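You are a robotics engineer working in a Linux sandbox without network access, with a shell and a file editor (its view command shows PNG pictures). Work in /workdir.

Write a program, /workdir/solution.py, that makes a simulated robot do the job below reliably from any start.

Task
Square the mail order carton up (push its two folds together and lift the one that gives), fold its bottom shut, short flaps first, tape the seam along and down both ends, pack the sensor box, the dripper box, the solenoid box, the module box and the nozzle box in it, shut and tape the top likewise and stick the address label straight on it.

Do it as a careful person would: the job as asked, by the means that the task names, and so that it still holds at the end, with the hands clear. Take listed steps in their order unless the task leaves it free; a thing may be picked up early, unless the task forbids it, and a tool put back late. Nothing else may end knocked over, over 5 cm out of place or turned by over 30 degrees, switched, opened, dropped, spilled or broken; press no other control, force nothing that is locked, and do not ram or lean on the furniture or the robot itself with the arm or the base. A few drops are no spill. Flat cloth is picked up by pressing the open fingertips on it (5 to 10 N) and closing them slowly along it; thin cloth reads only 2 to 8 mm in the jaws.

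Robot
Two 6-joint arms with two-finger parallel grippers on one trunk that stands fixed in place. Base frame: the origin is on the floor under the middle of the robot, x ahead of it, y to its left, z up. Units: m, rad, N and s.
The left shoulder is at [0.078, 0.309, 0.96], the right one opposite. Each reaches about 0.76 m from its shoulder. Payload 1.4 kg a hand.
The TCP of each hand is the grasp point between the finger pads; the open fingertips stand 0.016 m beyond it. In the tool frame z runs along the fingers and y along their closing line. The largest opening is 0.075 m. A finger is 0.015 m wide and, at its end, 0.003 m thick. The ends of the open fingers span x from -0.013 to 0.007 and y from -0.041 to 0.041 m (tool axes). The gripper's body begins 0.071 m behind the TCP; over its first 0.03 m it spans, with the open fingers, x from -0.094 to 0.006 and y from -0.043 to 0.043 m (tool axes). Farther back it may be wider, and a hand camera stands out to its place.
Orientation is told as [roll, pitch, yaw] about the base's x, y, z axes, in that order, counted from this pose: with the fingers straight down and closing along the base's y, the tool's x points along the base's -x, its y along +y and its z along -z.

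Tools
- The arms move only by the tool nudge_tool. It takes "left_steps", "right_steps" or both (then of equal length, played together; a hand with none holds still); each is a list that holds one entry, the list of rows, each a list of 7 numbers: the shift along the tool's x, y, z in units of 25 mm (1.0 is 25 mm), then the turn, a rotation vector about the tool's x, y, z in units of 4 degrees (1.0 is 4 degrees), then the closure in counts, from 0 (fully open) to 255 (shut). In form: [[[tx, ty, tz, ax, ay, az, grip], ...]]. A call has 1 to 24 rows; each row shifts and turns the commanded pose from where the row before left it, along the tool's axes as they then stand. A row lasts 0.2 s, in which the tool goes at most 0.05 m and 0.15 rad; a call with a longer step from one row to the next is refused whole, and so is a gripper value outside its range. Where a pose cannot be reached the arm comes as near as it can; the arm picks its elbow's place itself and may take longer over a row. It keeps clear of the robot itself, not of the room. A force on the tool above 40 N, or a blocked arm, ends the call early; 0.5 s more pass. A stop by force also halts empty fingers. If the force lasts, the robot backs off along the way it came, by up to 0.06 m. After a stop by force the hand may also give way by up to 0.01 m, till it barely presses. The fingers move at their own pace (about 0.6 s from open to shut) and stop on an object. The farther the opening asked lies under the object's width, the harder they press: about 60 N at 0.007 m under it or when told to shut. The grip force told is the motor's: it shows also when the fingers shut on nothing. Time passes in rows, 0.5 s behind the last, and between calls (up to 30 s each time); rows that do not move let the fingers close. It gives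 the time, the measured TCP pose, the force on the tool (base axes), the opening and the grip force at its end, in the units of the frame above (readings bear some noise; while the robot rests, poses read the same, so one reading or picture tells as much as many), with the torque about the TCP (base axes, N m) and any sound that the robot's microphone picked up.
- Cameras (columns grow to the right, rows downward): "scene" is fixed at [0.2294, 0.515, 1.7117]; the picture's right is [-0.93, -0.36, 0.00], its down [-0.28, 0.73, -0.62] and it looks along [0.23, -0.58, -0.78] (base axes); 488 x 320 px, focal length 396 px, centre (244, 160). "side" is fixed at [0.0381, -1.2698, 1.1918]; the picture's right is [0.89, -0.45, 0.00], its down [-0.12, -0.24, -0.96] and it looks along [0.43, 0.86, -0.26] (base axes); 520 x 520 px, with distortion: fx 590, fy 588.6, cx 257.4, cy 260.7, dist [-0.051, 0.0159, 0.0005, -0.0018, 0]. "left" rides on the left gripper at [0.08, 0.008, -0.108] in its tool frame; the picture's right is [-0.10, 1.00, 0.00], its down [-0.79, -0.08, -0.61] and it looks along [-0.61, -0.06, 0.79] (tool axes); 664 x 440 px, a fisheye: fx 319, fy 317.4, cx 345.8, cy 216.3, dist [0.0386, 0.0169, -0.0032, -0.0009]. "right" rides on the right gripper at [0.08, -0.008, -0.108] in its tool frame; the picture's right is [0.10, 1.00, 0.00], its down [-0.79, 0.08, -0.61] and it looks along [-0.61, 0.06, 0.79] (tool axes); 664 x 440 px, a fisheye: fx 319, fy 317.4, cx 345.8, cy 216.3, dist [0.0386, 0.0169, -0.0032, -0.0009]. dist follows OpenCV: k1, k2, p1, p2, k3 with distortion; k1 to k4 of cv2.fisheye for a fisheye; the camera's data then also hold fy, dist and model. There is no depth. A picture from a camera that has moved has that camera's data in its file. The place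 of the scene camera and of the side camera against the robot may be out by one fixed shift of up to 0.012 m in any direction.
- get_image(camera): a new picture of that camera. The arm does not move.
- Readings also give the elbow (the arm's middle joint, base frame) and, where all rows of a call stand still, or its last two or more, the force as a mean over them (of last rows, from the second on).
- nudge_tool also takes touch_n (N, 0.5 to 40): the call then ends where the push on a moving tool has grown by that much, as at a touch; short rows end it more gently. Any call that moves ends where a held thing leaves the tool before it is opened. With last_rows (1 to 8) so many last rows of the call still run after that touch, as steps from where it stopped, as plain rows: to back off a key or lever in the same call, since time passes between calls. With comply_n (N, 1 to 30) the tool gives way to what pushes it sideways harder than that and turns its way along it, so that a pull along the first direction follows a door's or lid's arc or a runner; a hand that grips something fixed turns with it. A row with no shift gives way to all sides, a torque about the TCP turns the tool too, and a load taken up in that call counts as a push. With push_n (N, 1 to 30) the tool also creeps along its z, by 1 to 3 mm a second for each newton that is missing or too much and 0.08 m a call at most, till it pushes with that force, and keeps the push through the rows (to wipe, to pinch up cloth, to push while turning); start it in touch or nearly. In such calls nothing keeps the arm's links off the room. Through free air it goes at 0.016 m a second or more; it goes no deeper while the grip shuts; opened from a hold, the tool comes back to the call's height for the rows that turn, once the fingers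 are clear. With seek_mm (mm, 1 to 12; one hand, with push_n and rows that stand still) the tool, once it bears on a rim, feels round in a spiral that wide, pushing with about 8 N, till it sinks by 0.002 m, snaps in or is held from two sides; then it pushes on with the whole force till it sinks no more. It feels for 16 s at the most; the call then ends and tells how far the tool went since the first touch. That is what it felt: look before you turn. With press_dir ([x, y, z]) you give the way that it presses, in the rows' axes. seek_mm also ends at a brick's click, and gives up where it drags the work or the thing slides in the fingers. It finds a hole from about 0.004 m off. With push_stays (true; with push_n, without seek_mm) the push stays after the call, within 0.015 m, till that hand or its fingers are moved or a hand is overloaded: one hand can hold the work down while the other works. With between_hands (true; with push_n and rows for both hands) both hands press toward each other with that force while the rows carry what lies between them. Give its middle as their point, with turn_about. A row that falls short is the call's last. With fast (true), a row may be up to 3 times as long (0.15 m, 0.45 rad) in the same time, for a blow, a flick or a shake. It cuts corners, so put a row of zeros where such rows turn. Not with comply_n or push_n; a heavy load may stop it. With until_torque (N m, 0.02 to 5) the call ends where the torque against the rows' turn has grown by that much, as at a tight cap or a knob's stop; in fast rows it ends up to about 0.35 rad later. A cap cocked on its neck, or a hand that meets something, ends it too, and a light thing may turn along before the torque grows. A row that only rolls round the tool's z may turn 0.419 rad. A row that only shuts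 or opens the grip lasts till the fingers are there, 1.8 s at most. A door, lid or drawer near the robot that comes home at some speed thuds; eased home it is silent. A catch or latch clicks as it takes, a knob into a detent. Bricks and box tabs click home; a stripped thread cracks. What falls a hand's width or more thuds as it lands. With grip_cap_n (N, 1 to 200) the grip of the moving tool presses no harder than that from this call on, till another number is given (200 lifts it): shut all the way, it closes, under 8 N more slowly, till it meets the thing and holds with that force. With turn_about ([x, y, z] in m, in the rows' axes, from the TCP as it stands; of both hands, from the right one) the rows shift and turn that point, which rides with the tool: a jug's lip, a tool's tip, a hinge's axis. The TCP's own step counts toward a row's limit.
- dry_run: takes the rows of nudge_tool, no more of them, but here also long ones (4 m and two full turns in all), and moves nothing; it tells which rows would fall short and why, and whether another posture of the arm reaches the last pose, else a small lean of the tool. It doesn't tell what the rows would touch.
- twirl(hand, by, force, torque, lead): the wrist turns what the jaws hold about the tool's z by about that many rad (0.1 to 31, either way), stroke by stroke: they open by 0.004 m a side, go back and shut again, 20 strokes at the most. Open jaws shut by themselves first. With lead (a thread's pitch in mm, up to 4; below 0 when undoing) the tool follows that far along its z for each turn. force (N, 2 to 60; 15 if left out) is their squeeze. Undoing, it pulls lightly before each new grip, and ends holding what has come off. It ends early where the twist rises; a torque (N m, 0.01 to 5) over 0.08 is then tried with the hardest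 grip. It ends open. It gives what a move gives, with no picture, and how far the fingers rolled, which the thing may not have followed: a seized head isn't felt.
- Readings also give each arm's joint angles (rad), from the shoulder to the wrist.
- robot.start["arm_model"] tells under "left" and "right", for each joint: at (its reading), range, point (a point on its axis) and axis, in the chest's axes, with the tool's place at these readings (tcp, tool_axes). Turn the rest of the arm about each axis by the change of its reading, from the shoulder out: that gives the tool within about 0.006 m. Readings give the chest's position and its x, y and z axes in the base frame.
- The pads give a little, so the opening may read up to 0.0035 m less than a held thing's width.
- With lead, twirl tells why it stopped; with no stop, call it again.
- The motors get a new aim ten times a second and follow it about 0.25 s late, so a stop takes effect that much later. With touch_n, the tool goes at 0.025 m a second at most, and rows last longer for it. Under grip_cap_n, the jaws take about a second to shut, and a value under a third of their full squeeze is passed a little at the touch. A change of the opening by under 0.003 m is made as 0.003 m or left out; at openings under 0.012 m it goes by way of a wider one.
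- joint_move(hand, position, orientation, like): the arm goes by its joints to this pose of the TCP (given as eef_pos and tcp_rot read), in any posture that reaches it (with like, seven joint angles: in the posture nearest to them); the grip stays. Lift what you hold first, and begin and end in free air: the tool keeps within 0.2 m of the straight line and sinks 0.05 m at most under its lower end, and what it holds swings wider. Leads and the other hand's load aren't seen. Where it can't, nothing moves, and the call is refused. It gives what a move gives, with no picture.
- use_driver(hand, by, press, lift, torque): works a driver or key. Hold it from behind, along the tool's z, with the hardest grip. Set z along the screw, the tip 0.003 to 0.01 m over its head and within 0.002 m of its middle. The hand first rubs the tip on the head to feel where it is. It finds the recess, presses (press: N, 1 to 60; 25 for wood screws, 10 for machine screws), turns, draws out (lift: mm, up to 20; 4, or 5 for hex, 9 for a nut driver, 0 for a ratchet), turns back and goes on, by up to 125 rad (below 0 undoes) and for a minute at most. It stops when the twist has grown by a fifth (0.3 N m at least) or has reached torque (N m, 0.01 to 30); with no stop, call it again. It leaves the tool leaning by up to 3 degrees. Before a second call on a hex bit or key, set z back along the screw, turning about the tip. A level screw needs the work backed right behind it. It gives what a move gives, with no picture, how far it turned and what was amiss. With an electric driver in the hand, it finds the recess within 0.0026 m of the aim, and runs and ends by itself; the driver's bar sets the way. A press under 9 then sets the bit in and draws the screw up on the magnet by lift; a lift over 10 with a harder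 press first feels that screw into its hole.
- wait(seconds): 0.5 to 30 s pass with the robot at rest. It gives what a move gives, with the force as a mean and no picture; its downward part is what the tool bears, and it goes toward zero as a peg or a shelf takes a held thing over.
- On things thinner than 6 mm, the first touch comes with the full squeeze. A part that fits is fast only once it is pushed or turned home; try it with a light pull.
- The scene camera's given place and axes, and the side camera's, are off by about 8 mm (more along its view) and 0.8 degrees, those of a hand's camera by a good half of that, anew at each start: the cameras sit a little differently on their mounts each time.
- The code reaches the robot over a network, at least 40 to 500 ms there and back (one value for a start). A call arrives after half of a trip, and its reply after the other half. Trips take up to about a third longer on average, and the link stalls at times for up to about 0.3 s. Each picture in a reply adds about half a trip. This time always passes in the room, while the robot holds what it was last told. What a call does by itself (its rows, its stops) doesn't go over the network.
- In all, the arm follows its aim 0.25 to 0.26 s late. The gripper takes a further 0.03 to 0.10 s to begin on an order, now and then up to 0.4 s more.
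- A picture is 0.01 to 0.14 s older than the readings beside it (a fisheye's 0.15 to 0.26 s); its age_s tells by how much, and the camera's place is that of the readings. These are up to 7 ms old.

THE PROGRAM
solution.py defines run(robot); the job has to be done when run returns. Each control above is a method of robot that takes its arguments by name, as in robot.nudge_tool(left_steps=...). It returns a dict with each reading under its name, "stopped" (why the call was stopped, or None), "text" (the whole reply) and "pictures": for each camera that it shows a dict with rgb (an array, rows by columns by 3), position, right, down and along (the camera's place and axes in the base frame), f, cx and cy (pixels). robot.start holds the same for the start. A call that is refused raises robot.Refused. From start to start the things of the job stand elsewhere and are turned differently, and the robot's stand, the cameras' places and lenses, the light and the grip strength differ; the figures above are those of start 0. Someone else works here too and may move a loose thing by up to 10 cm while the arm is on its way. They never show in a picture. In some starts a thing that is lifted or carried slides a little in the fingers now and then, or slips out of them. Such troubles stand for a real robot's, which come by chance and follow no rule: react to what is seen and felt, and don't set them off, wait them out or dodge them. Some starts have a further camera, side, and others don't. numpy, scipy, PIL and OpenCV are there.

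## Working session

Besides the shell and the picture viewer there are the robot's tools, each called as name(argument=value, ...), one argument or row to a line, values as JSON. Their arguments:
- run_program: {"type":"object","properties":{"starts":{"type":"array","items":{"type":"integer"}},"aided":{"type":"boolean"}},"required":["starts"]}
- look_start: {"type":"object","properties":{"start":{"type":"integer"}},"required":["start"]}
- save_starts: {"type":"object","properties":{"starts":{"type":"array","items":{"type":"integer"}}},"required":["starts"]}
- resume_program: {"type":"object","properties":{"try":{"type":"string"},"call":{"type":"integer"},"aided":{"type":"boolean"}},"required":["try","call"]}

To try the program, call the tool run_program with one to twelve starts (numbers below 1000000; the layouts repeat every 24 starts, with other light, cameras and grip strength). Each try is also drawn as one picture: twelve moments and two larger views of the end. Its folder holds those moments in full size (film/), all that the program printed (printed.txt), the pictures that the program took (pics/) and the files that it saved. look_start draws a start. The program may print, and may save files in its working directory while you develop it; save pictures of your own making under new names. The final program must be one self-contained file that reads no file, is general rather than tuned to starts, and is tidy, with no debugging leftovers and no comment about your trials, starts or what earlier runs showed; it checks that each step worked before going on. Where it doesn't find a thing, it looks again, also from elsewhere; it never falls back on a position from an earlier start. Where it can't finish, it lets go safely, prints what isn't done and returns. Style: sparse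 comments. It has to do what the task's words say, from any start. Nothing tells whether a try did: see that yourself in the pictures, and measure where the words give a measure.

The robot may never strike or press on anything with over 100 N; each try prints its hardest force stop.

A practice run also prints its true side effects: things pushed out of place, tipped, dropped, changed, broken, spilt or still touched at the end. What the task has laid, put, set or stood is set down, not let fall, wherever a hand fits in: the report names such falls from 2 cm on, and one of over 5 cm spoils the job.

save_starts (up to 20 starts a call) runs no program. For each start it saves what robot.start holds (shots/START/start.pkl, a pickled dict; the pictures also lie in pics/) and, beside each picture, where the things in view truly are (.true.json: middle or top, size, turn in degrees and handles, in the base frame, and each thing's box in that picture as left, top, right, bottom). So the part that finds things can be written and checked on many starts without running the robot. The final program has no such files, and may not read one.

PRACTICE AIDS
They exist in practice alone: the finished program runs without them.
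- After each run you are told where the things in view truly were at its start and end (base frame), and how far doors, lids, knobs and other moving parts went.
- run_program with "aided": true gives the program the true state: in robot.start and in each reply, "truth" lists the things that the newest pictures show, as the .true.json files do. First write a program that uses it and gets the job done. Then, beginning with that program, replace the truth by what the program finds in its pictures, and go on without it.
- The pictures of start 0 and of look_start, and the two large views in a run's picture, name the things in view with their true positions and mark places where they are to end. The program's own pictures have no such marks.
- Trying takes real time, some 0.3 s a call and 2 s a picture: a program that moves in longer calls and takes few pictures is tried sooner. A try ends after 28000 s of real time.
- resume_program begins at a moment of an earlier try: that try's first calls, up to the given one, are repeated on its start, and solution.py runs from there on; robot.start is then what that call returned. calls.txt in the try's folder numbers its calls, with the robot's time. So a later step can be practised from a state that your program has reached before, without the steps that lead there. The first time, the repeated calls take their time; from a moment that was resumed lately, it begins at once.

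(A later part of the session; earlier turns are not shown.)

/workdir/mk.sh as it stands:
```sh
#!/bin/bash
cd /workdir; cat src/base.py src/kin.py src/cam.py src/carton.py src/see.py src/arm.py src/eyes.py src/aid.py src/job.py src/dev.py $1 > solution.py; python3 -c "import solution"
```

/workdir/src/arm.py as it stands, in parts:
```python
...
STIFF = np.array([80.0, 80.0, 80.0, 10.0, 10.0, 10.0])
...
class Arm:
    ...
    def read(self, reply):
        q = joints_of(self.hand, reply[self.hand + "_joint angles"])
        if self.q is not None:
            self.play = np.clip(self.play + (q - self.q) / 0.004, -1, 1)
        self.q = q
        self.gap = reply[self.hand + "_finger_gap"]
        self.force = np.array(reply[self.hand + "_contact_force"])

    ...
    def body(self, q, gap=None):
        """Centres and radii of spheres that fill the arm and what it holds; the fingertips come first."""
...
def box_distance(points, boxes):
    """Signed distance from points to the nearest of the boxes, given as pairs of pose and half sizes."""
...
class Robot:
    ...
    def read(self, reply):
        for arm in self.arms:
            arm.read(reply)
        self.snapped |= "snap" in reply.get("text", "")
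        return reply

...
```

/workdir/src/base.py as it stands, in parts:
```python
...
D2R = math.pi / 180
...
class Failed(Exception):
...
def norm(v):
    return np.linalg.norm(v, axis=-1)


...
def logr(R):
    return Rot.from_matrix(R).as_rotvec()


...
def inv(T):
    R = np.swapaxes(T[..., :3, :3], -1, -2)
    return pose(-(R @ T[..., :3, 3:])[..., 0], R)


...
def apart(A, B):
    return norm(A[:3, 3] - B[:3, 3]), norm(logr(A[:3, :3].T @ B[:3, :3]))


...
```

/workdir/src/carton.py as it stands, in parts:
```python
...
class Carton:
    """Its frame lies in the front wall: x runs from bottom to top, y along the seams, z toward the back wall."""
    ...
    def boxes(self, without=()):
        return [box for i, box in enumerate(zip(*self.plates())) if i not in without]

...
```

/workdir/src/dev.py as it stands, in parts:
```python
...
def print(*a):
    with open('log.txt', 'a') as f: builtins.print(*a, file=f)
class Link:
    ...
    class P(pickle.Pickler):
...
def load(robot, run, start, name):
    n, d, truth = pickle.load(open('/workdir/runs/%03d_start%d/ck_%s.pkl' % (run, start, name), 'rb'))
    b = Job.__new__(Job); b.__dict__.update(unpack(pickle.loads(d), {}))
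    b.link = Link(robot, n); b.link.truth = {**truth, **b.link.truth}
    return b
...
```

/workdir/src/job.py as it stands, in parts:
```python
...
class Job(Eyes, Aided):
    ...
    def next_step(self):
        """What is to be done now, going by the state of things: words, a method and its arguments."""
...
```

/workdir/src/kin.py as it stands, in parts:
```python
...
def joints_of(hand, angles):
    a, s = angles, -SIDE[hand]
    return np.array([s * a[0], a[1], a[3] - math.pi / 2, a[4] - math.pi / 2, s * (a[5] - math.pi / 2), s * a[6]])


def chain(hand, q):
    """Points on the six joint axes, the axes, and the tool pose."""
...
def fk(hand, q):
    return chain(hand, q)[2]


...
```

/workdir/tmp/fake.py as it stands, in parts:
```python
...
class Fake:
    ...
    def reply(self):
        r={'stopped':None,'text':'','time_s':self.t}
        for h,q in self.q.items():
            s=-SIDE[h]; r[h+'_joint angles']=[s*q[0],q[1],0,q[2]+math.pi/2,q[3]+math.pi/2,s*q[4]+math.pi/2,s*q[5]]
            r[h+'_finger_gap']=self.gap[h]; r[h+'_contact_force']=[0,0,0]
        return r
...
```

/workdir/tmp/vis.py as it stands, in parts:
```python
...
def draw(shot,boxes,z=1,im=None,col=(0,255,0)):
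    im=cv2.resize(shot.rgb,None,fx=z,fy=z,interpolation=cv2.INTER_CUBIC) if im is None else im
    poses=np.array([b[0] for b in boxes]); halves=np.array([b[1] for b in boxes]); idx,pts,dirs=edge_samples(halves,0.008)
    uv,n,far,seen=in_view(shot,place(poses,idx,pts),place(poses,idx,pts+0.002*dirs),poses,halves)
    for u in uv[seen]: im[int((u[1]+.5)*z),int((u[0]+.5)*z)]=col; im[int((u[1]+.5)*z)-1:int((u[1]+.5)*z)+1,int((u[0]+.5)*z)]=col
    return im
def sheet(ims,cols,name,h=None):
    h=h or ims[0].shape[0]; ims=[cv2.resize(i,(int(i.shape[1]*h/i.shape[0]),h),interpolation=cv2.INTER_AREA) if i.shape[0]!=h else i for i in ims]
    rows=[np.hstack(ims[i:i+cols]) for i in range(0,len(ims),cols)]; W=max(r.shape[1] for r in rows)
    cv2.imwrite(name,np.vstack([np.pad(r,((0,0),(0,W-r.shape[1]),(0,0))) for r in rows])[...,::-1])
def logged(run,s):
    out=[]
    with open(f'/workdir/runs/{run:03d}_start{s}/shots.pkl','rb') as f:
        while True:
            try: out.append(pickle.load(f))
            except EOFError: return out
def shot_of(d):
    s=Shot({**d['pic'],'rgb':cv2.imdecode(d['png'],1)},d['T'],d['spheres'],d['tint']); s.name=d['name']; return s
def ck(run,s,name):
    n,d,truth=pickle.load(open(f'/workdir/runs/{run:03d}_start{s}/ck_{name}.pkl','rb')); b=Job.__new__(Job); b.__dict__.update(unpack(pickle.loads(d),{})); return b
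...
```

```bash
cd /workdir && cat > lg.sh <<'E'
#!/bin/bash
# lg.sh run start from to : condensed log
grep -v "roll \|heard\| seek \|^ramp\|^wall\|^hold\|^took\|   to \[" /workdir/runs/$1_start$2/log.txt | awk -v a=${3:-0} -v b=${4:-99999} '{if (match($0,/\[[0-9]+( [0-9]+s)?\]/)) {n=substr($0,RSTART+1)+0; if (index($0,"[")<=8) cur=n} if (cur>=a && cur<=b) print}' | sed 's/ fl \[0 0 0 0\] \[0 0 0 0\]//; s/ \[0 0 0 0\]$//; s/ share//; s/  */ /g; s/99999[0-9]*//g; s/00000[0-9]*//g' | cut -c1-170
E
chmod +x lg.sh; ./lg.sh 063 8 645 1130 | grep -v "glance.*moved [0-9]$"
```

```text
 [645] see up1 0.434 -0.059 yaw -45 sh 88 fl [90 90 90 90] [1 0 0 1] | 0.93 err 2 mm 0.2 deg sh 0 [-1 1 0 -1]
[645 1220s] == pack the module box
pack module 0.22 tilt 40.0 [-0.022 0. 0.007]
 tight reaching into the carton left 0.08
 [657] confirm up1 0.434 -0.059 yaw -45 sh 88 fl [90 90 90 92] [1 0 0 1] | 0.85 err 2 mm 0.1 deg sh 0 [-1 0 2 1]
 [663] carry module off [-3. -1. 2.]
 l err mm [-2. -1. 3.] deg [ 0. 0. -0.] F [-1.8 2.7 2.6] gap 0.041
 r err mm [-12. 24. -14.] deg [-4. -4. -1.] F [ 0.5 -4.4 1.7] gap 0.0
 [668] packed mod [ 2. -2. -0.]
[668 1263s] == pack the nozzle box
pack nozzle 1.0 tilt 25.0 [0.022 0. 0.008]
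 [679] confirm up1 0.434 -0.060 yaw -45 sh 88 fl [90 90 90 92] [1 0 0 1] | 0.82 err 1 mm 0.1 deg sh 0 [-2 0 1 1]
 [685] carry nozzle off [ 6. -3. 1.]
 l err mm [-1. -1. 5.] deg [-0. 0. 0.] F [ 1.6 -1.8 6.5] gap 0.0388
 r err mm [-12. 24. -14.] deg [-4. -4. -1.] F [ 2.1 -4.4 2.5] gap 0.0
 [690] packed mod [ 2. -2. -0.] noz [-5. -4. -1.]
[690 1298s] == pack the sensor box
pack sensor 1.0 tilt 40.0 [-0.011 0. 0.006]
 tight reaching into the carton left 0.04
 [701] confirm up1 0.435 -0.060 yaw -45 sh 88 fl [90 90 90 92] [1 0 0 1] | 0.79 err 1 mm 0.2 deg sh -0 [0 1 0 1]
 [706] carry sensor off [-8. -1. -3.]
 l err mm [-2. 4. -4.] deg [1. 1. 0.] F [0.1 1.1 1.2] gap 0.0494
 r err mm [-12. 24. -14.] deg [-4. -4. -1.] F [ 1.4 -3.3 2.4] gap 0.0
 [711] packed mod [ 5. -3. -0.] noz [-2. -4. -1.] sen [-0. -1. -0.]
[711 1337s] == pack the dripper box
pack dripper 1.0 tilt 45.0 [0. 0. 0.005]
 [723] confirm up1 0.436 -0.063 yaw -46 sh 88 fl [90 90 90 92] [1 0 0 1] | 0.90 err 1 mm 0.3 deg sh 0 [0 0 2 1]
 [729] carry dripper off [ 5. -1. 0.]
 l err mm [ 2. -2. 5.] deg [-0. -0. 0.] F [-6.3 5.9 2. ] gap 0.0471
 r err mm [-12. 24. -14.] deg [-4. -4. -1.] F [ 1.4 -3.9 2.4] gap 0.0
 [734] packed mod [ 5. -3. -0.] noz [-2. -4. -1.] sen [-0. -1. -0.] dri [-0. -0. 0.]
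[734 1372s] == pack the solenoid box
pack solenoid 1.0 tilt 45.0 [-0.011 0. 0.006]
 tight reaching into the carton left 0.27
 [746] confirm up1 0.436 -0.063 yaw -46 sh 88 fl [90 90 90 92] [1 0 0 1] | 0.76 err 1 mm 0.4 deg sh 0 [-1 0 0 1]
 [752] carry solenoid off [-1. -1. 2.]
 l err mm [-1. -1. 7.] deg [-0. -0. -0.] F [-1.6 0.1 1.2] gap 0.0445
 r err mm [-12. 24. -14.] deg [-4. -4. -1.] F [ 2.1 -4.1 2.2] gap 0.0
 [757] packed mod [ 5. -2. -0.] noz [-2. -4. -1.] sen [-0. -1. -0.] dri [ 1. -2. 0.] sol [ 4. -2. -0.]
[757 1410s] == slide the carton to close the top
slide right 1.0
 [764] confirm up1 0.450 -0.021 yaw -56 sh 88 fl [90 90 90 92] [ 1 0 2 -1] | 0.86 err 3 mm 0.2 deg sh 0 [-1 -2 -1 2]
Couldn't slide the carton to close the top: the carton isn't where it was
[764 1424s] == look things over
 [770] see up1 0.450 -0.021 yaw -56 sh 88 fl [90 90 90 90] [ 1 0 2 -1] | 0.93 err 1 mm 0.2 deg sh 0
[777 1446s] == slide the carton to close the top
slide right 1.0
 [784] confirm up1 0.450 -0.021 yaw -56 sh 88 fl [90 90 90 92] [ 1 0 2 -1] | 0.92 err 2 mm 0.3 deg sh 0 [ 1 0 -1 1]
 [797] see up1 0.460 -0.136 yaw -36 sh 88 fl [90 90 90 90] [ 1 0 0 -1] | 0.76 err 1 mm 0.3 deg sh 1 [0 1 0 0]
[797 1475s] == bend a short top flap
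crease 1 right 0.95 55.0
 [803] confirm up1 0.460 -0.136 yaw -36 sh 88 fl [90 90 90 92] [ 1 0 0 -1] | 0.89 err 2 mm 0.7 deg sh 0 [-1 1 0 -2]
 [815] see up1 0.463 -0.124 yaw -34 sh 88 fl [90 90 90 90] [ 1 32 0 -1] | 0.91 err 1 mm 0.0 deg sh -0 [ 0 1 -1 0]
[815 1509s] == bend a short top flap
crease 3 right 1.0 45.0
 [822] confirm up1 0.463 -0.124 yaw -34 sh 88 fl [90 90 90 90] [ 1 32 0 -1] | 0.91 err 1 mm 0.3 deg sh 0 [-3 -1 0 0]
 [834] see up1 0.481 -0.147 yaw -35 sh 88 fl [90 90 90 90] [ 0 32 1 18] | 0.86 err 1 mm 0.0 deg sh 0 [0 1 0 0]
[834 1550s] == fold the short top flaps
 [842] confirm up1 0.481 -0.147 yaw -35 sh 88 fl [90 90 90 92] [ 0 32 1 18] | 0.87 err 1 mm 0.2 deg sh -0 [0 2 1 0]
 [852] held up1 0.481 -0.147 yaw -35 sh 88 fl [90 90 90 90] [ -1 101 1 150]
 [857] see up1 0.481 -0.147 yaw -35 sh 88 fl [90 90 90 92] [ 0 101 1 90] | 0.94 err 1 mm 0.1 deg sh -1 [-1 1 1 0]
crease 0 left 1.0 55.0
 [875] see up1 0.488 -0.143 yaw -31 sh 88 fl [90 90 90 92] [21 78 1 90] | 0.93 err 1 mm 0.1 deg sh -0 [ 1 0 -1 0]
[875 1625s] == bend a long top flap
crease 2 right 0.69 65.0
 [883] confirm up1 0.474 -0.155 yaw -23 sh 88 fl [90 90 90 92] [21 78 -2 90] | 0.90 err 1 mm 0.2 deg sh -0 [0 0 1 1]
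Couldn't bend a long top flap: the carton isn't where it was
[883 1643s] == look things over
 [890] see up1 0.474 -0.155 yaw -22 sh 88 fl [90 90 90 92] [21 78 -1 90] | 0.80 err 1 mm 0.2 deg sh -0 [0 0 1 0]
[896 1666s] == bend a long top flap
crease 2 left 1.0 45.0
 [900] confirm up1 0.474 -0.155 yaw -23 sh 88 fl [90 90 90 92] [21 78 -1 90] | 0.52 err 1 mm 0.5 deg sh 0 [ 1 -1 0 0] BAD
 [912] see up1 0.482 -0.158 yaw -22 sh 92 fl [90 90 90 92] [ 2 85 23 90] | 0.92 err 1 mm 0.0 deg sh -0 [-1 0 0 -1]
[912 1701s] == bend a long top flap
crease 0 right 1.0 55.0
 [920] confirm up1 0.478 -0.123 yaw -30 sh 92 fl [90 90 90 92] [ 1 78 21 90] | 0.89 err 1 mm 0.1 deg sh 0 [ 0 5 0 -2]
Couldn't bend a long top flap: the carton isn't where it was
[920 1720s] == look things over
 [926] see up1 0.479 -0.121 yaw -31 sh 92 fl [90 90 90 92] [ 1 78 21 90] | 0.88 err 1 mm 0.4 deg sh -0 [-1 0 0 0]
[929 1733s] == bend a long top flap
crease 0 right 0.78 65.0
 [936] confirm up1 0.479 -0.121 yaw -30 sh 92 fl [90 90 90 92] [ 1 78 21 90] | 0.91 err 0 mm 0.0 deg sh -0 [ 0 0 -1 0]
 [950] see up1 0.495 -0.119 yaw -28 sh 88 fl [90 90 90 92] [30 87 6 90] | 0.89 err 1 mm 0.0 deg sh -0 [ 1 -2 0 -2]
[950 1783s] == bend a long top flap
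crease 2 right 0.75 65.0
 [958] confirm up1 0.481 -0.134 yaw -19 sh 88 fl [90 90 90 92] [30 86 6 90] | 0.90 err 3 mm 0.2 deg sh 0 [ 0 -1 -1 -1]
Couldn't bend a long top flap: the carton isn't where it was
[958 1801s] == look things over
 [965] see up1 0.483 -0.128 yaw -22 sh 88 fl [90 90 90 92] [29 86 6 90] | 0.89 err 1 mm 0.0 deg sh -0 [ 1 -1 0 0]
[972 1826s] == bend a long top flap
crease 2 left 1.0 45.0
 [975] confirm up1 0.483 -0.128 yaw -22 sh 88 fl [90 90 90 92] [29 86 6 90] | 0.77 err 1 mm 0.0 deg sh -0 [ 0 1 -1 0]
 [988] see up1 0.482 -0.126 yaw -22 sh 88 fl [90 90 90 92] [29 87 23 90] | 0.78 err 1 mm 0.2 deg sh 0 [ 0 0 1 -3]
[988 1862s] == fold the long top flaps
 [996] confirm up1 0.480 -0.135 yaw -18 sh 88 fl [90 90 90 92] [29 87 23 90] | 0.88 err 1 mm 0.3 deg sh -1 [-1 0 0 -2]
 [1003] held up1 0.492 -0.109 yaw -22 sh 88 fl [90 90 90 92] [90 90 90 90]
 [1009] see up1 0.496 -0.103 yaw -23 sh 88 fl [90 90 90 92] [49 88 52 90] | 0.82 err 1 mm 0.1 deg sh 0 [ 1 -1 -1 -3]
[1009 1899s] == tape the top
gun gap 0.0217
 [1026] gun held gun off [ 4. -2. -7.]
 [1029] see up1 0.496 -0.103 yaw -23 sh 88 fl [90 90 90 92] [49 88 52 90] | 0.81 err 1 mm 0.2 deg sh -0 [21 -1 0 6] BAD
 [1033] confirm up1 0.496 -0.103 yaw -23 sh 88 fl [90 90 90 92] [49 88 52 90] | 0.90 err 1 mm 0.0 deg sh 0 [-1 0 -1 0]
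Couldn't tape the top: the tape gun doesn't get over the edge
[1050 1972s] == look things over
 [1057] see up1 0.496 -0.103 yaw -23 sh 88 fl [90 90 90 92] [88 90 90 90] | 0.96 err 1 mm 0.1 deg sh -0 [-3 -3 -3 0]
[1057 1987s] == lay the tape gun down
[1067 2003s] == tape the top
gun gap 0.022
 [1082] gun held gun off [10. -2. 3.]
 [1085] see up1 0.496 -0.103 yaw -23 sh 88 fl [90 90 90 92] [88 90 90 90] | 0.95 err 1 mm 0.1 deg sh -0 [-3 -3 -3 0]
 [1088] confirm up1 0.496 -0.103 yaw -23 sh 88 fl [90 90 90 92] [88 90 90 90] | 0.84 err 1 mm 0.0 deg sh -0 [-1 -4 -4 0]
Couldn't tape the top: the tape gun doesn't get over the edge
[1105 2064s] == look things over
 [1112] see up1 0.483 -0.098 yaw -23 sh 88 fl [90 90 90 92] [88 90 90 90] | 0.94 err 1 mm 0.1 deg sh -0 [-2 -3 -3 0]
[1112 2080s] == lay the tape gun down
[1125 2098s] == tape the top
```

```bash
cd /workdir && for s in 2 4 9; do echo "=== $s"; ./lg.sh 063 $s 100 | grep "flat \[\|see \|square\|stop\|tight" | cut -c1-75; done
```

```text
=== 2
flat [ 0.501 -0.169] -0.02 0.04 -16.0
 [148] see lies 0.515 -0.266 yaw 7 sh 2 | 0.93 err 0 mm 0.1 deg sh -0
flat [ 0.505 -0.181] 0.0 0.04 -16.0
 [163] see lies 0.556 -0.264 yaw -7 sh 2 | 0.98 err 1 mm 0.0 deg sh -0
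flat [ 0.566 -0.179] -0.02 0.0 0.0
 [173] see lies 0.554 -0.281 yaw -6 sh 2 | 0.98 err 1 mm 0.0 deg sh -0
[173 290s] == square the carton up
 [198] see lies 0.574 -0.232 yaw -16 sh 2 | 0.33 err 25 mm 0.1 deg sh 43 [0
flat [ 0.598 -0.15 ] -0.1 0.0 0.0
 [208] see lies 0.567 -0.258 yaw -17 sh 2 | 0.95 err 0 mm 0.1 deg sh -0
flat [ 0.592 -0.176] -0.08 0.0 0.0
 [220] see lies 0.543 -0.330 yaw -17 sh 2 | 0.90 err 1 mm 0.1 deg sh -0
[220 377s] == square the carton up
 [246] see lies 0.568 -0.289 yaw -27 sh 2 | 0.06 err 46 mm 15.6 deg sh 40 [
flat [ 0.606 -0.213] -0.06 0.04 20.0
 [257] see lies 0.554 -0.315 yaw -27 sh 2 | 0.96 err 0 mm 0.1 deg sh 0
=== 4
flat [ 0.466 -0.239] 0.0 0.05 -24.0
 [169] see lies 0.543 -0.308 yaw -3 sh 2 | 0.96 err 1 mm 0.1 deg sh -0
[169 281s] == square the carton up
 [195] see lies 0.497 -0.285 yaw -0 sh 2 | 0.20 err 23 mm 0.2 deg sh 36 [0 
flat [ 0.498 -0.2 ] 0.0 0.05 -12.0
 [207] see lies 0.550 -0.286 yaw -11 sh 2 | 0.84 err 0 mm 0.1 deg sh -0
[207 352s] == square the carton up
 [233] see lies 0.567 -0.244 yaw -17 sh 2 | 0.32 err 17 mm 0.0 deg sh 38 [0
flat [ 0.592 -0.163] -0.08 0.0 0.0
 [245] see lies 0.546 -0.310 yaw -18 sh 2 | 0.84 err 0 mm 0.1 deg sh -0
[245 419s] == square the carton up
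 [271] see lies 0.574 -0.274 yaw -27 sh 2 | 0.35 err 10 mm 0.1 deg sh 29 [0
flat [ 0.613 -0.198] -0.08 0.04 20.0
 [282] see lies 0.568 -0.300 yaw -26 sh 2 | 0.81 err 0 mm 0.1 deg sh -0
flat [ 0.605 -0.223] -0.06 0.04 20.0
 [292] see lies 0.551 -0.335 yaw -26 sh 2 | 0.97 err 1 mm 0.3 deg sh -0
flat [ 0.588 -0.259] 0.0 0.04 20.0
 [307] see lies 0.576 -0.342 yaw -11 sh 2 | 0.93 err 0 mm 0.1 deg sh -0
[307 530s] == square the carton up
 tight lifting the fold right -0.12 0.92
 [334] see lies 0.599 -0.287 yaw -21 sh 2 | 0.31 err 7 mm 1.6 deg sh 20 [0 
=== 9
flat [ 0.504 -0.167] 0.0 0.09 12.0
 [160] see lies 0.532 -0.282 yaw -24 sh 2 | 0.97 err 1 mm 0.2 deg sh -0
flat [ 0.568 -0.204] 0.0 0.04 20.0
 [175] see lies 0.558 -0.296 yaw -15 sh 2 | 0.97 err 2 mm 0.0 deg sh 0
[175 290s] == square the carton up
 [201] see lies 0.578 -0.253 yaw -18 sh 2 | 0.35 err 16 mm 0.0 deg sh 36 [0
flat [ 0.605 -0.172] -0.12 0.0 0.0
 [214] see lies 0.574 -0.274 yaw -19 sh 2 | 0.98 err 2 mm 0.1 deg sh 0
flat [ 0.603 -0.193] -0.1 0.0 0.0
 [224] see lies 0.541 -0.365 yaw -20 sh 2 | 0.97 err 1 mm 0.0 deg sh 0
flat [ 0.571 -0.285] 0.0 0.02 8.0
 [239] see lies 0.554 -0.369 yaw -19 sh 2 | 0.94 err 2 mm 0.1 deg sh 0
[239 401s] == square the carton up
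 tight lifting the fold right -0.21 0.74
 [264] see lies 0.583 -0.321 yaw -19 sh 2 | 0.38 err 17 mm 0.3 deg sh 37 [0
flat [ 0.611 -0.241] -0.04 0.0 0.0
 [275] see lies 0.569 -0.359 yaw -19 sh 2 | 0.97 err 1 mm 0.0 deg sh 0
[275 470s] == square the carton up
 tight lifting the fold right 0.07 0.07
 [301] see lies 0.596 -0.319 yaw -19 sh 2 | 0.30 err 14 mm 0.0 deg sh 33 [0
```

```bash
cd /workdir && cat > tmp/replay.py <<'E'
# re-plans a step offline from a checkpoint and prints the room along each played path
import sys; sys.path.insert(0,'/workdir/tmp')
from fake import *
from builtins import print as P
NM=['tip']*4+['fing']*12+['palm']*6+['body']*3+['cam']*3
def revive(run,s,name,cls=None):
    b=ck(run,s,name); b.__class__=cls or Replay; f=Fake(0); b.link=Link(f,int(name))
    for a in b.arms: f.q[a.hand]=a.q.copy(); f.gap[a.hand]=a.gap; a.q_cmd=a.q.copy(); a.leads=0*a.leads
    return b
class Replay(Ideal):
    def play(b,paths,hold=1,grips=None):
        for arm,qs in paths.items():
            qs=np.vstack([arm.q,qs]); c,r=arm.body(qs); d=box_distance(c,b.carton.boxes())-r
            k=d.argmin(1); names=NM+['held']*(len(r)-39)+['link']*11
            P(' ',b.link.n,arm.hand,'gap %.3f'%arm.gap,'room',' '.join('%d%s'%(d[i,j]*1e3,names[j][0]) for i,j in enumerate(k)))
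        return super().play(paths,hold,grips)
    def confirm(b,*a): raise Failed('confirm')
if __name__=='__main__':
    os.makedirs('/workdir/tmp/rp',exist_ok=True)
    for spec in sys.argv[1:]:
        os.chdir('/workdir'); b=revive(*[int(x) for x in spec.split(':')[:2]],spec.split(':')[2]); os.chdir('/workdir/tmp/rp'); open('log.txt','w')
        w,m,*a=b.next_step(); P(spec,w)
        try: m(*a)
        except Failed as e: P('  ',e)
E
python3 tmp/replay.py 63:8:875 63:8:950 63:8:912 63:8:757 63:8:240 63:8:285 63:8:584 | cut -c1-400
```

```text
63:8:875 bend a long top flap
  875 left gap 0.030 room 98t 139t 189t 239t 287t 332t 373t 411t 446t 450l
  876 right gap 0.000 room 98t 85t 74t 64t 56t 49t 44t 39t 36t 34t 33t 33t 33t 30f 25f 24f 20f
   confirm
63:8:950 bend a long top flap
  950 left gap 0.030 room 105t 146t 191t 235t 277t 317t 355t 392t 426t 441l
  951 right gap 0.030 room 100t 86t 74t 64t 56t 49t 44t 41t 39t 37t 37t 37f 30f 26f 25f 27f 25f
   confirm
63:8:912 bend a long top flap
  912 left gap 0.030 room 85t 130t 183t 235t 286t 333f 375f 414f 443l 447l
  913 right gap 0.050 room 109t 104t 97t 89t 82t 76t 70t 66t 63t 60t 59t 60t 61t 65t 59t 49t 40t 34t 30t 30t
   confirm
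63:8:757 slide the carton to close the top
  757 left gap 0.054 room 81t 61t 60t 83t 117t 149t 187f 225f 262f 296f 327f 353f
  758 right gap 0.000 room 312l 312l 312l 311l 309l 300c 270t 231t 190t 150t 111t 77t 48t 25t 14t
   confirm
63:8:240 stand the carton up
  240 right gap 0.000 room 104t 99t 95t 100t 121t 150t 183t 218t 252t 285p 312p 324l 327l 330l 332l
  241 left gap 0.000 room 78t 98t 91t 83t 76t 69t 63t 57t 53t 50t 47t 46t 43p 36p 31p 26p 23p 23p 26p 16f 0t
   confirm
63:8:285 stand the carton up
  285 right gap 0.000 room 103t 98t 94t 100t 120t 151t 185t 221t 256t 288p 316p 334l 337l 340l 343l
  286 left gap 0.000 room 74t 64t 56t 49t 43t 38t 34t 31t 29t 28t 28t 30t 32t 30p 26p 24p 23p 23p 24p 10p 1t
   confirm
63:8:584 stand the carton on its bottom
  584 left gap 0.000 room 74t 68t 61t 55t 49t 45t 41t 38t 36t 35t 35t 36t 35t 33t 32t 33t 32f 32f 34f 38f 32t 17t
   confirm
```

```bash
cd /workdir && python3 - <<'E'
import sys,glob; sys.path.insert(0,'/workdir/tmp')
from vis import *
from builtins import print
ns=sorted(int(f.split('_')[-1][:-4]) for f in glob.glob('runs/063_start8/ck_*.pkl'))
i=lambda v:' '.join('%4d'%x for x in v*1e3)
for n in ns[2:34:2]:
    b=ck(63,8,n); a=b.right
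    print('%4d'%n,'cmd-q',i(a.q_cmd-a.q),'| want-q',i(a.wanted-a.q),'| lead+',i(a.leads[1]),'| -',i(a.leads[2]),'miss %.0f'%(a.miss*1e3))
E
```

```text
  78 cmd-q   -1   52  -70   49  -22   10 | want-q   -7   27  -43   27   -4   -5 | lead+    6   25   17   22   18   16 | -   -6  -28  -27  -23  -18  -16 miss 3
 160 cmd-q   -3  -41  -15   13  -16   -8 | want-q   -9  -10   21  -16    7    0 | lead+   10   36    7   29   18   15 | -    6  -30  -36  -14  -23   -8 miss 7
 188 cmd-q    4   30  -34   28   14   17 | want-q   -5   12    1    8    0    0 | lead+    9   17   13   20   14   17 | -    6  -22  -36  -20  -23   -8 miss 6
 240 cmd-q   -3  -24  -24   23   13    6 | want-q  -12   -1    0    4   -4  -10 | lead+    9   31    7   18   17   17 | -  -10  -22  -25  -11  -18  -11 miss 4
 285 cmd-q   -3  -17  -32   26   21   13 | want-q  -16    3  -22    2   -1   -4 | lead+   13   21    4   24   22   17 | -  -10  -20  -10  -12   -7   -4 miss 9
 323 cmd-q    3   27  -27   22  -19   15 | want-q  -10    5  -17   -1  -12   -2 | lead+   13   21    4   24   22   17 | -  -10  -20  -10  -12   -7   -4 miss 4
 360 cmd-q    9    1  -16   32  -20  -16 | want-q   -3   21  -20    8   -2   -4 | lead+   13   23    4   24   22   17 | -   -7  -20  -24  -19  -18  -11 miss 3
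 397 cmd-q   10  -10  -23   21   23   19 | want-q   -2    9    5   -2    1    1 | lead+   13   20    4   24   22   17 | -   -2  -20  -29  -16  -21  -17 miss 4
 430 cmd-q    8  -12  -30   21   21  -16 | want-q   -5    8    0   -2   -1    1 | lead+   13   20    4   24   22   17 | -   -2  -20  -29  -16  -21  -17 miss 2
 470 cmd-q   16    1   -6   25   29   20 | want-q    8   28   16   -1    9    2 | lead+    7   17    8   27   19   17 | -  -11  -26  -23   -9  -23  -20 miss 11
 565 cmd-q -142    7 -234  151 -121  -98 | want-q -135   60 -182  104 -121 -109 | lead+   -6   19   14   47    0   11 | -  -31  -53  -52   -5  -43  -13 miss 32
 590 cmd-q -101  107 -252  188  -89  -76 | want-q -128  160 -200  141  -90  -87 | lead+   27   50   14   47    0   11 | -  -31  -53  -52    2  -43  -41 miss 28
 645 cmd-q  -93   18 -202  183  -83  -75 | want-q -120  -31 -150  136  -83  -86 | lead+   27   50   14   47    0   11 | -  -31  -53  -52    2  -43  -41 miss 54
 690 cmd-q   33  123 -206  134   24    0 | want-q   64  176 -221  132   67   40 | lead+   27   50   14   47    0   11 | -  -31  -53  -52    2  -43  -41 miss 29
 734 cmd-q   33  125 -206  134   24    0 | want-q   64  178 -221  132   67   40 | lead+   27   50   14   47    0   11 | -  -31  -53  -52    2  -43  -41 miss 28
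 764 cmd-q  -67  -28 -140  146 -102  -79 | want-q  -36    8  -88   99  -59  -38 | lead+   11   19   14   47   -7   -4 | -  -31  -37  -52    2  -43  -41 miss 22
```

```bash
cd /workdir && ls runs/063_start8 | grep -v ck_ ; sed -n '495,499p' runs/063_start8/calls.txt | cut -c1-300; awk '/\[470 /,/\[545 /' runs/063_start8/log.txt | cut -c1-140; cat src/kin.py
```

```text
calls.txt
film
film.png
finds.pkl
log.txt
pics
printed.txt
shots.pkl
solution.py
495 945.0 s nudge_tool
496 947.9 s nudge_tool
497 949.1 s nudge_tool
498 950.2 s nudge_tool
499 951.9 s nudge_tool
[470 898s] == tape the bottom
  [478] glance gun [ 0.381 -0.701  0.769] | share 0.76 err 5 mm 0 deg moved 3
gun gap 0.0217
  [486] gun held  gun off [-3. -3.  1.]
  [489] see up0 0.466 -0.131 yaw -34 sh 88 fl [53 89 53 94] [0 0 0 1] | share 0.91 err 0 mm 0.5 deg sh 1 [ 0  1  0 -1]
hold 1.0 0.034 [-0.845  0.568 -0.124 -1.316 -0.158 -0.253]
  [492] confirm up0 0.466 -0.131 yaw -34 sh 88 fl [53 89 53 94] [0 0 0 1] | share 0.77 err 2 mm 0.2 deg sh 0 [0 2 1 0]
      roll [-134.  -40.  -10.] (0, 0) -> [-137.   -1.  -36.] [-0.5 -0.5 -0.5]
      [500] heard: rip
      roll [-134.  -40.  -10.] (7, 0) -> [-134.    1.  -39.] [ 6.5 -0.5  0. ]
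      [501] heard: rip
      roll [-134.  -12.  -10.] (7, 1) -> [-133.   -0.  -10.] [ 6.5 -0.5  0. ]
      [502] heard: rip
      roll [-133.   -2.  -10.] (5, 1) -> [-97.  -4.   8.] [ 2.  -0.5 -2.5]
      roll [-100.   11.  -10.] (1, -8) -> [-82.   4.   7.] [ 0.  0. -9.]
      [504] heard: rip
      roll [-70.  11. -10.] (1, -8) -> [-56.   6.   7.] [ 0.5 -1.  -8.5]
      [505] heard: rip
      roll [-40.  11. -10.] (1, -8) -> [-29.   0.   7.] [ 0.5  0.  -8. ]
  [506] mid tape up0 0.462 -0.138 yaw -34 sh 88 fl [90 91 90 94] [ 0  0 -4  1] gun off [-3. -1. -1.]
      [509] heard: rip, rip
      roll [  0.  11. -20.] (1, -8) -> [15. -1.  7.] [ 0. -1. -9.]
      [510] heard: rip, rip
      roll [ 45.  11. -33.] (1, -8) -> [58.  1.  6.] [ -1.   -2.5 -10. ]
      [511] heard: rip, rip
      roll [ 85.  11. -45.] (1, -8) -> [ 92. -11.   4.] [ 1.5  2.5 -6.5]
hold 1.0 0.025 [-0.526  0.721 -0.121 -1.712  0.779  0.254]
      [516] heard: rip
      roll [114.  11. -48.] (1, -6) -> [132.  18. -37.] [ 0.5  1.5 -1. ]
      roll [134. -23. -48.] (0, -1) -> [139.  -3. -38.] [-0.5  0.   0.5]
      [518] heard: rip
      roll [134. -25. -48.] (-7, -1) -> [127.   1. -25.] [-6.5 -0.5 -0.5]
      [519] heard: rip
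      roll [134. -33. -48.] (-7, -1) -> [127.   3. -43.] [-5.5  1.   0.5]
      [520] heard: rip
      roll [134. -46. -40.] (-5, 0) -> [126.  -9. -31.] [-6.5 -3.5 -4. ]
      [521] heard: snap
      roll [137. -46. -32.] (-5, 0) -> [127.  -6. -30.] [-6.  -4.5 -4.5]
      roll [164. -45. -32.] (0, 0) -> [165.  -1. -49.] [0. 1. 1.]
      roll [175.   0. -32.] (0, 0) -> [176.  -3.   8.] [-1.5 -3.  -3. ]
      roll [154.  50. -32.] (0, 0) -> [163.  -3.  46.] [-1.  -0.5 -0.5]
  [534] seek gun [ 0.379 -0.699  0.769] | share 0.69 err 1 mm 0 deg
  [540] see up0 0.467 -0.132 yaw -33 sh 88 fl [90 91 90 94] [1 0 0 1] | share 0.87 err 1 mm 0.4 deg sh -0 [20 17 18 11] BAD
[545 1057s] == slide the carton round


# ---------------------------------------------------------------- kinematics
SIDE = {"left": 1.0, "right": -1.0}
UPPER, FORE, FORE_UP, WRIST, HAND, HAND_OFF, TIP = 0.264, 0.245, 0.06, 0.074, 0.1663, 0.044, 0.016
Q_LO = np.array([-2.5, -1.536, -1.30, -3.107, -1.536, -2.059])
Q_HI = np.array([2.5, 2.059, 1.484, -0.035, 1.536, 2.059])


def joints_of(hand, angles):
    a, s = angles, -SIDE[hand]
    return np.array([s * a[0], a[1], a[3] - math.pi / 2, a[4] - math.pi / 2, s * (a[5] - math.pi / 2), s * a[6]])


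def chain(hand, q):
    """Points on the six joint axes, the axes, and the tool pose."""
    R0 = rz(q[..., 0])
    R1 = R0 @ ry(q[..., 1])
    R2 = R1 @ ry(q[..., 2])
    R3 = R2 @ ry(q[..., 3])
    R = R3 @ rx(-q[..., 4]) @ rz(-q[..., 5]) @ DOWN
    p0 = np.array([0.06, 0.3 * SIDE[hand], 0.96]) + 0 * R0[..., 0]
    p1 = p0 + 0.02 * R0[..., 0]
    p2 = p1 + UPPER * R1[..., 2]
    p3 = p2 + FORE * R2[..., 0] + FORE_UP * R2[..., 2]
    p4 = p3 - WRIST * R3[..., 2]
    n = R0[..., 1]
    return (np.stack([p0, p1, p2, p3, p4, p4], -2), np.stack([R0[..., 2], n, n, n, -R3[..., 0], R[..., 2]], -2),
            pose(p4 + HAND * R[..., 2] + HAND_OFF * R[..., 0], R))


def fk(hand, q):
    return chain(hand, q)[2]


def ik(hand, T):
    """Joint angles for a tool pose, and how much farther the arm could stretch."""
    R = T[..., :3, :3]
    w = T[..., :3, 3] - HAND * R[..., 2] - HAND_OFF * R[..., 0] - [0.06, 0.3 * SIDE[hand], 0.96]
    q0 = np.arctan2(w[..., 1], w[..., 0])
    M = rz(-q0) @ R @ DOWN
    tilt = wrap(np.arctan2(M[..., 0, 2], M[..., 2, 2]) + 1) - 1
    q4 = np.arcsin(np.clip(M[..., 1, 2], -1, 1))
    q5 = -np.arctan2(M[..., 1, 0], M[..., 1, 1])
    r = np.hypot(w[..., 0], w[..., 1]) - 0.02 + WRIST * np.sin(tilt)
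    z = w[..., 2] + WRIST * np.cos(tilt)
    fore, d = math.hypot(FORE, FORE_UP), np.hypot(r, z)
    bend = np.arccos(np.clip((d * d - UPPER ** 2 - fore ** 2) / (2 * UPPER * fore), -1, 1))
    q1 = np.arctan2(r, z) - np.arctan2(fore * np.sin(bend), UPPER + fore * np.cos(bend))
    q2 = bend - math.atan2(FORE, FORE_UP)
    return np.stack([q0, q1, q2, tilt - q1 - q2, q4, q5], -1), UPPER + fore - d


def frame(z, x=None, y=None):
    """Tool axes with the fingers along z and the x (or y) axis as near as can be to the given one."""
    z = unit(z)
    y = unit(np.cross(z, x if y is None else np.cross(y, z)))
    z = z + 0 * y
    return np.stack([np.cross(y, z), y, z], -1)


def aimed(heading, lean, roll=0.0):
    """Tool axes that lean from straight down toward a heading, rolled from the camera's being underneath."""
    return rz(heading) @ ry(-np.asarray(lean, float)) @ DOWN @ rz(roll)


def tip_pose(tip, R):
    return pose(np.asarray(tip, float) - TIP * R[..., 2], R)
```

```bash
cd /workdir && ./lg.sh 063 7 100 | grep -v "glance\|restage\|carry" | cut -c1-200 | head -60; grep "^ramp" runs/063_start{2,4,9,3,5,6,8,10}/log.txt | grep -v "\[" | cut -c1-100; for s in 3 5 6 10; do ./lg.sh 063 $s 100 | grep -A2 "== square" | cut -c1-80; done
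```

```text
[123 235s] == push the flat carton into reach
flat [ 0.402 -0.113] -0.1 0.09 -27.
 [126] confirm lies 0.425 -0.195 yaw 16 sh 2 | 0.97 err 1 mm 0.2 deg sh 0
 [134] see lies 0.448 -0.286 yaw 14 sh 2 | 0.98 err 1 mm 0.0 deg sh 0
[134 256s] == push the flat carton into reach
flat [ 0.427 -0.205] 0.0 0.09 -27.
 [139] confirm lies 0.448 -0.286 yaw 14 sh 2 | 0.94 err 0 mm 0.1 deg sh 0
 [147] see lies 0.537 -0.284 yaw -10 sh 2 | 0.92 err 1 mm 0.0 deg sh -0
[147 283s] == square the carton up
 [152] confirm lies 0.537 -0.284 yaw -10 sh 2 | 0.76 err 1 mm 0.1 deg sh -0
stopped: stopped in row 6 (left hand): the force on the tool passed its limit at 40 N (the readings are from after the stop); the commanded pose is now the measured one [
Couldn't square the carton up: a move was stopped
[159 305s] == look things over
 [166] see lies 0.546 -0.289 yaw -11 sh 2 | 0.76 err 1 mm 0.1 deg sh -0
[184 317s] == square the carton up
 [189] confirm lies 0.546 -0.289 yaw -11 sh 2 | 0.77 err 2 mm 0.0 deg sh -0
 [210] see lies 0.569 -0.254 yaw -7 sh 2 fl [ 0 0 0 -1] [ 0 0 -1 0] | 0.38 err 15 mm 0.4 deg sh 34 [0 0 0 1] BAD
[210 386s] == push the flat carton into reach
flat [ 0.58 -0.169] -0.08 0.0 0.0
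 [213] confirm lies 0.569 -0.254 yaw -7 sh 2 fl [ 0 0 0 -1] [ 1 0 -1 -1] | 0.77 err 1 mm 0.1 deg sh -0
 [222] see lies 0.561 -0.304 yaw -10 sh 2 fl [ 0 0 0 -1] [ 0 0 -1 -1] | 0.97 err 1 mm 0.1 deg sh -0 [0 0 0 1]
[222 408s] == square the carton up
 [227] confirm lies 0.561 -0.304 yaw -10 sh 2 fl [ 0 0 0 -1] [ 0 1 -1 0] | 0.77 err 1 mm 0.3 deg sh -0
 [248] see lies 0.575 -0.280 yaw -12 sh 2 fl [0 0 0 0] [ 0 0 -1 0] | 0.34 err 21 mm 0.3 deg sh 41 [0 0 0 0] BAD
[248 464s] == push the flat carton into reach
flat [ 0.593 -0.197] -0.08 0.0 0.0
 [251] confirm lies 0.575 -0.280 yaw -12 sh 2 fl [0 0 0 0] [ 0 0 -1 -1] | 0.61 err 2 mm 0.1 deg sh -0 [0 0 0 0] BAD
 [259] see lies 0.566 -0.316 yaw -13 sh 2 fl [0 0 0 0] [ 0 0 -1 0] | 0.96 err 1 mm 0.1 deg sh -0
[259 482s] == push the flat carton into reach
flat [ 0.584 -0.233] -0.04 0.0 0.0
 [262] confirm lies 0.565 -0.316 yaw -13 sh 2 fl [0 0 0 0] [ 0 0 -1 -1] | 0.63 err 1 mm 0.1 deg sh -0 [0 0 0 1] BAD
 [269] see lies 0.562 -0.325 yaw -12 sh 2 fl [0 0 0 0] [ 0 0 -1 0] | 0.94 err 0 mm 0.0 deg sh -0
[269 496s] == push the flat carton into reach
flat [ 0.58 -0.242] -0.04 0.0 0.0
 [272] confirm lies 0.563 -0.325 yaw -12 sh 2 fl [0 0 0 0] [ 0 0 -1 -1] | 0.63 err 2 mm 0.1 deg sh -0 [0 0 0 1] BAD
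 [279] see lies 0.561 -0.331 yaw -12 sh 2 fl [0 0 0 0] [ 0 0 -1 0] | 0.97 err 1 mm 0.0 deg sh -0
[279 511s] == square the carton up
 [285] confirm lies 0.561 -0.331 yaw -12 sh 2 fl [0 0 0 0] [ 0 1 -1 0] | 0.92 err 1 mm 0.6 deg sh -0
stopped: stopped in row 5 (left hand): the force on the tool passed its limit at 59 N (the readings are from after the stop); the commanded pose is now the measured one [
Couldn't square the carton up: a move was stopped
[295 540s] == look things over
 [301] see lies 0.578 -0.320 yaw -9 sh 2 | 0.86 err 2 mm 0.1 deg sh -0 [ 0 0 -1 0]
stopped: stopped in row 6 (left hand): the force on the tool passed its limit at 46 N (the readings are from after the stop); the commanded pose is now the measured one [
Couldn't look things over: a move was stopped
[319 573s] == look things over
 [325] see lies 0.578 -0.320 yaw -9 sh 2 | 0.94 err 1 mm 0.0 deg sh -0 [ 0 0 -1 0]
[343 585s] == square the carton up
 [348] confirm lies 0.578 -0.320 yaw -9 sh 2 | 0.73 err 1 mm 0.2 deg sh -0 [ 0 0 -1 0]
 [369] see lies 0.596 -0.298 yaw -5 sh 2 fl [0 0 0 0] [ 0 0 -1 0] | 0.42 err 14 mm 0.7 deg sh 33 [0 0 0 0] BAD
[369 652s] == square the carton up
 [374] confirm lies 0.596 -0.298 yaw -6 sh 2 | 0.67 err 1 mm 0.0 deg sh -0 [ 0 0 -1 0]
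 [394] see lies 0.608 -0.248 yaw -4 sh 2 fl [0 0 0 0] [ 0 0 -1 0] | 0.45 err 13 mm 0.8 deg sh 30 [0 0 0 0] BAD
Gave up trying to push the flat carton into reach
END t 720 cpu 31 taped 0 packed 0 gun 0 label 0
runs/063_start2/log.txt:ramp 81.72522976666224 40.0 40.0 29.999999999999996
runs/063_start2/log.txt:ramp 81.72522976666224 40.0 40.0 29.999999999999996
runs/063_start4/log.txt:ramp 92.16756729983132 29.999999999999996 35.0 14.999999999999998
runs/063_start4/log.txt:ramp 79.26338305045674 55.0 35.0 45.0
runs/063_start4/log.txt:ramp 76.75726237812893 50.0 40.0 45.0
runs/063_start4/log.txt:ramp 106.72150452221038 29.999999999999996 45.0 -14.999999999999998
runs/063_start9/log.txt:ramp 76.75726237812893 50.0 40.0 45.0
runs/063_start9/log.txt:ramp 92.545310181522 29.999999999999996 55.0 0.0
runs/063_start9/log.txt:ramp 80.47986478072569 65.0 29.999999999999996 59.99999999999999
runs/063_start3/log.txt:ramp 127.0913781293489 29.999999999999996 29.999999999999996 -45.0
runs/063_start5/log.txt:ramp 64.41213327710977 55.0 55.0 45.0
runs/063_start5/log.txt:ramp 58.45657156033752 59.99999999999999 55.0 59.99999999999999
runs/063_start6/log.txt:ramp 80.74064868862736 29.999999999999996 55.0 29.999999999999996
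runs/063_start8/log.txt:ramp 58.90687398787239 70.0 55.0 59.99999999999999
runs/063_start8/log.txt:ramp 57.21021567930675 65.0 55.0 75.0
runs/063_start8/log.txt:ramp 55.56856451047321 70.0 55.0 75.0
runs/063_start10/log.txt:ramp 75.17608961185115 40.0 50.0 29.999999999999996
[141 220s] == square the carton up
 tight lifting the fold right 0.09 0.18
 [146] confirm lies 0.531 -0.337 yaw -0 sh 2 | 0.69 err 1 mm 0.1 deg sh -0
[145 234s] == square the carton up
 [150] confirm lies 0.545 -0.289 yaw -4 sh 2 | 0.97 err 1 mm 0.1 deg sh -0
 [171] see lies 0.560 -0.249 yaw -11 sh 2 | 0.29 err 22 mm 0.4 deg sh 42 [0 0 0 
--
[184 306s] == square the carton up
 [189] confirm lies 0.557 -0.274 yaw -10 sh 2 | 0.77 err 1 mm 0.0 deg sh -0
 [210] see lies 0.579 -0.203 yaw -13 sh 88 fl [ 0 -1 0 1] [0 0 0 0] | 0.78 err 0
[166 278s] == square the carton up
 tight holding the lower layer left 0.6 0.12
 tight lifting the fold right -0.21 -0.01
[158 262s] == square the carton up
 [164] confirm lies 0.563 -0.301 yaw -1 sh 2 | 0.90 err 1 mm 0.3 deg sh 0
 [185] see lies 0.570 -0.206 yaw -2 sh 92 | 0.82 err 2 mm 0.6 deg sh 0
```

```bash
cd /workdir && python3 - <<'E'
import sys,glob; sys.path.insert(0,'/workdir/tmp')
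from vis import *
from builtins import print
ims=[]
for s,n in ((2,173),(4,169),(9,175),(8,188),(3,0),(6,0)):
    L=[d for d in logged(63,s) if d['tag'].startswith('square')][:3]
    for d in L[:2]:
        sh=shot_of(d); c=Carton(*d['carton']); ims.append(draw(sh,c.boxes())[60:380,130:550])
sheet(ims,4,'tmp/a.png')
E
```

```text
(no output)
```

View /workdir/tmp/a.png

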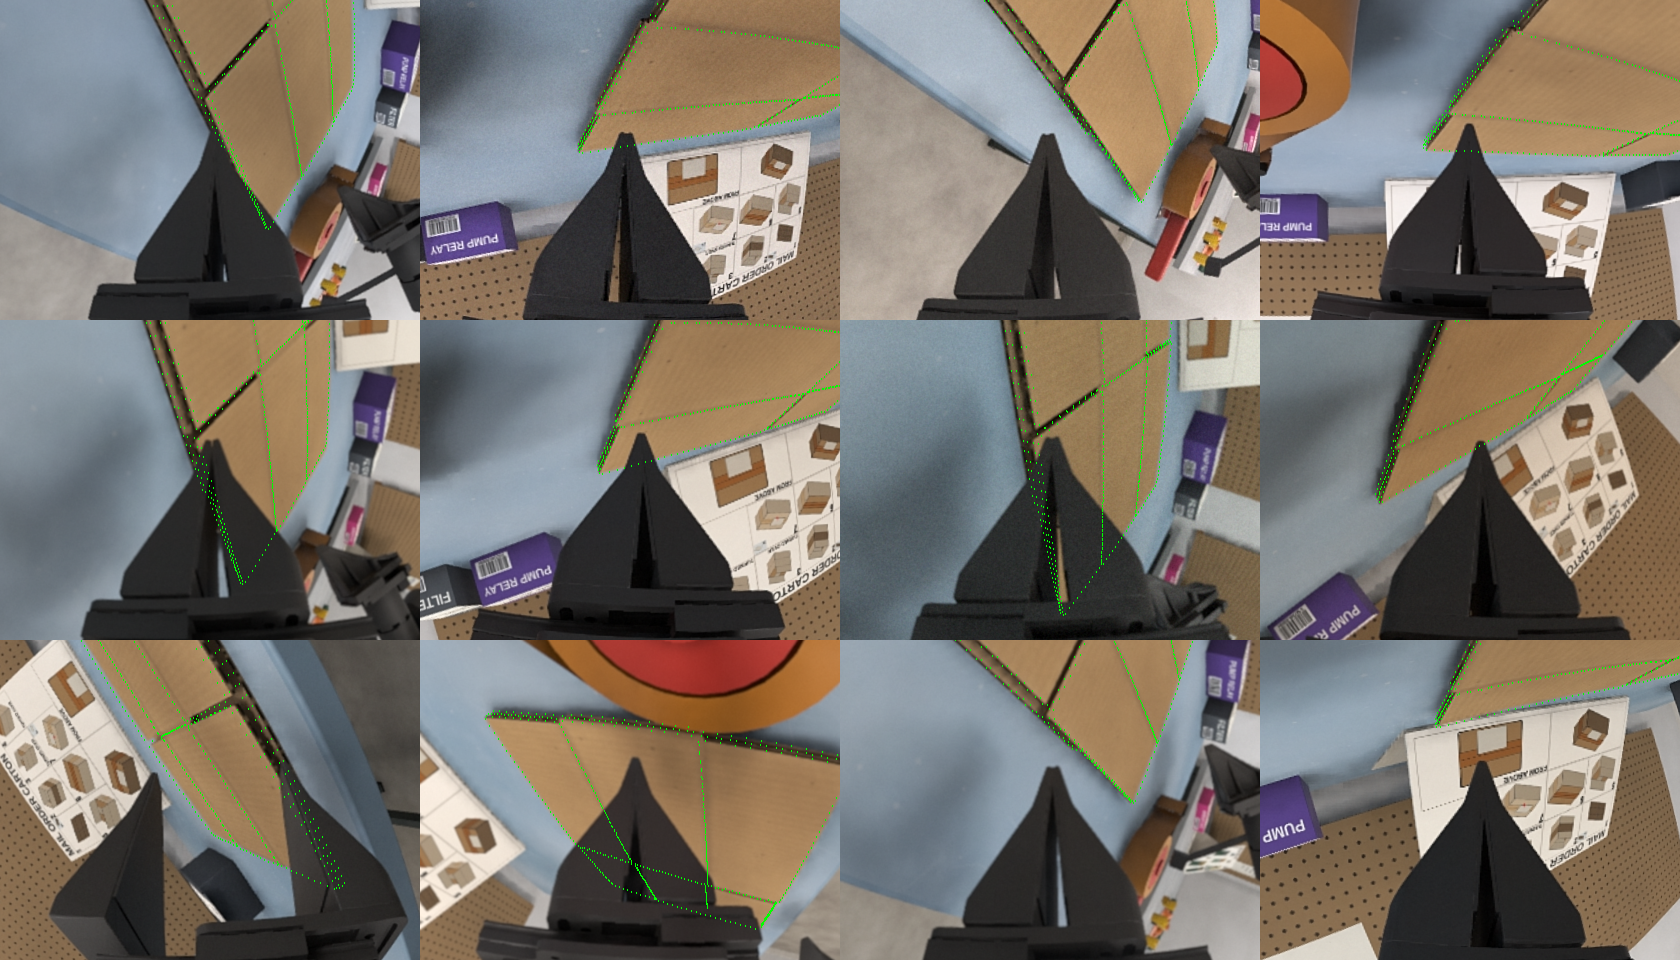

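```bash
cd /workdir
python3 - <<'E'
s=open('src/dev.py').read()
s+='''
def aim_of(arm, reply):
    pts, axes, T = chain(arm.hand, arm.q)
    tau = (np.cross(axes, T[:3, 3] - pts) * reply[arm.hand + '_contact_force']).sum(-1) + axes @ reply[arm.hand + '_moment']
    return arm.q - tau / STIFF
def resume(robot, options):
    """loads the checkpoint whose joint readings fit"""
    def off(o):
        b = load(robot, *o); return sum(norm(a.q - joints_of(a.hand, robot.start[a.hand + '_joint angles'])) for a in b.arms)
    return load(robot, *min(options, key=off))
'''
open('src/dev.py','w').write(s)
E
cat > exp25.py <<'E'

def run(robot):
    b = resume(robot, [(63, 8, 470), (63, 7, 147)])
    play = b.play
    def watched(paths, hold=1, grips=None):
        try: play(paths, hold, grips)
        finally:
            for a in paths:
                e = aim_of(a, b.link.last); D = fk(a.hand, e) @ inv(fk(a.hand, a.q_cmd))
                print('   ~', b.link.n, a.hand[0], 'drift', ((fk(a.hand, e) - fk(a.hand, a.q_cmd))[:3, 3] * 1e3).round(), (logr(D[:3, :3]) / D2R).round(), 'cmd', a.q_cmd.round(2), 'cmd-meas %.0f' % (1e3 * apart(fk(a.hand, a.q_cmd), fk(a.hand, a.q))[0]))
            extra = [l for l in b.link.last['text'].split('\n') if not l.startswith(('left_', 'right_', 'time_s', 'chest', 'heard'))]
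            if extra != getattr(b, 'extra', None): print(extra)
            b.extra = extra
    b.play = watched
    w, m, *a = b.next_step()
    try: m(*a)
    except Failed as e: print(e)
E
./mk.sh exp25.py
```

```text
(no output)
```

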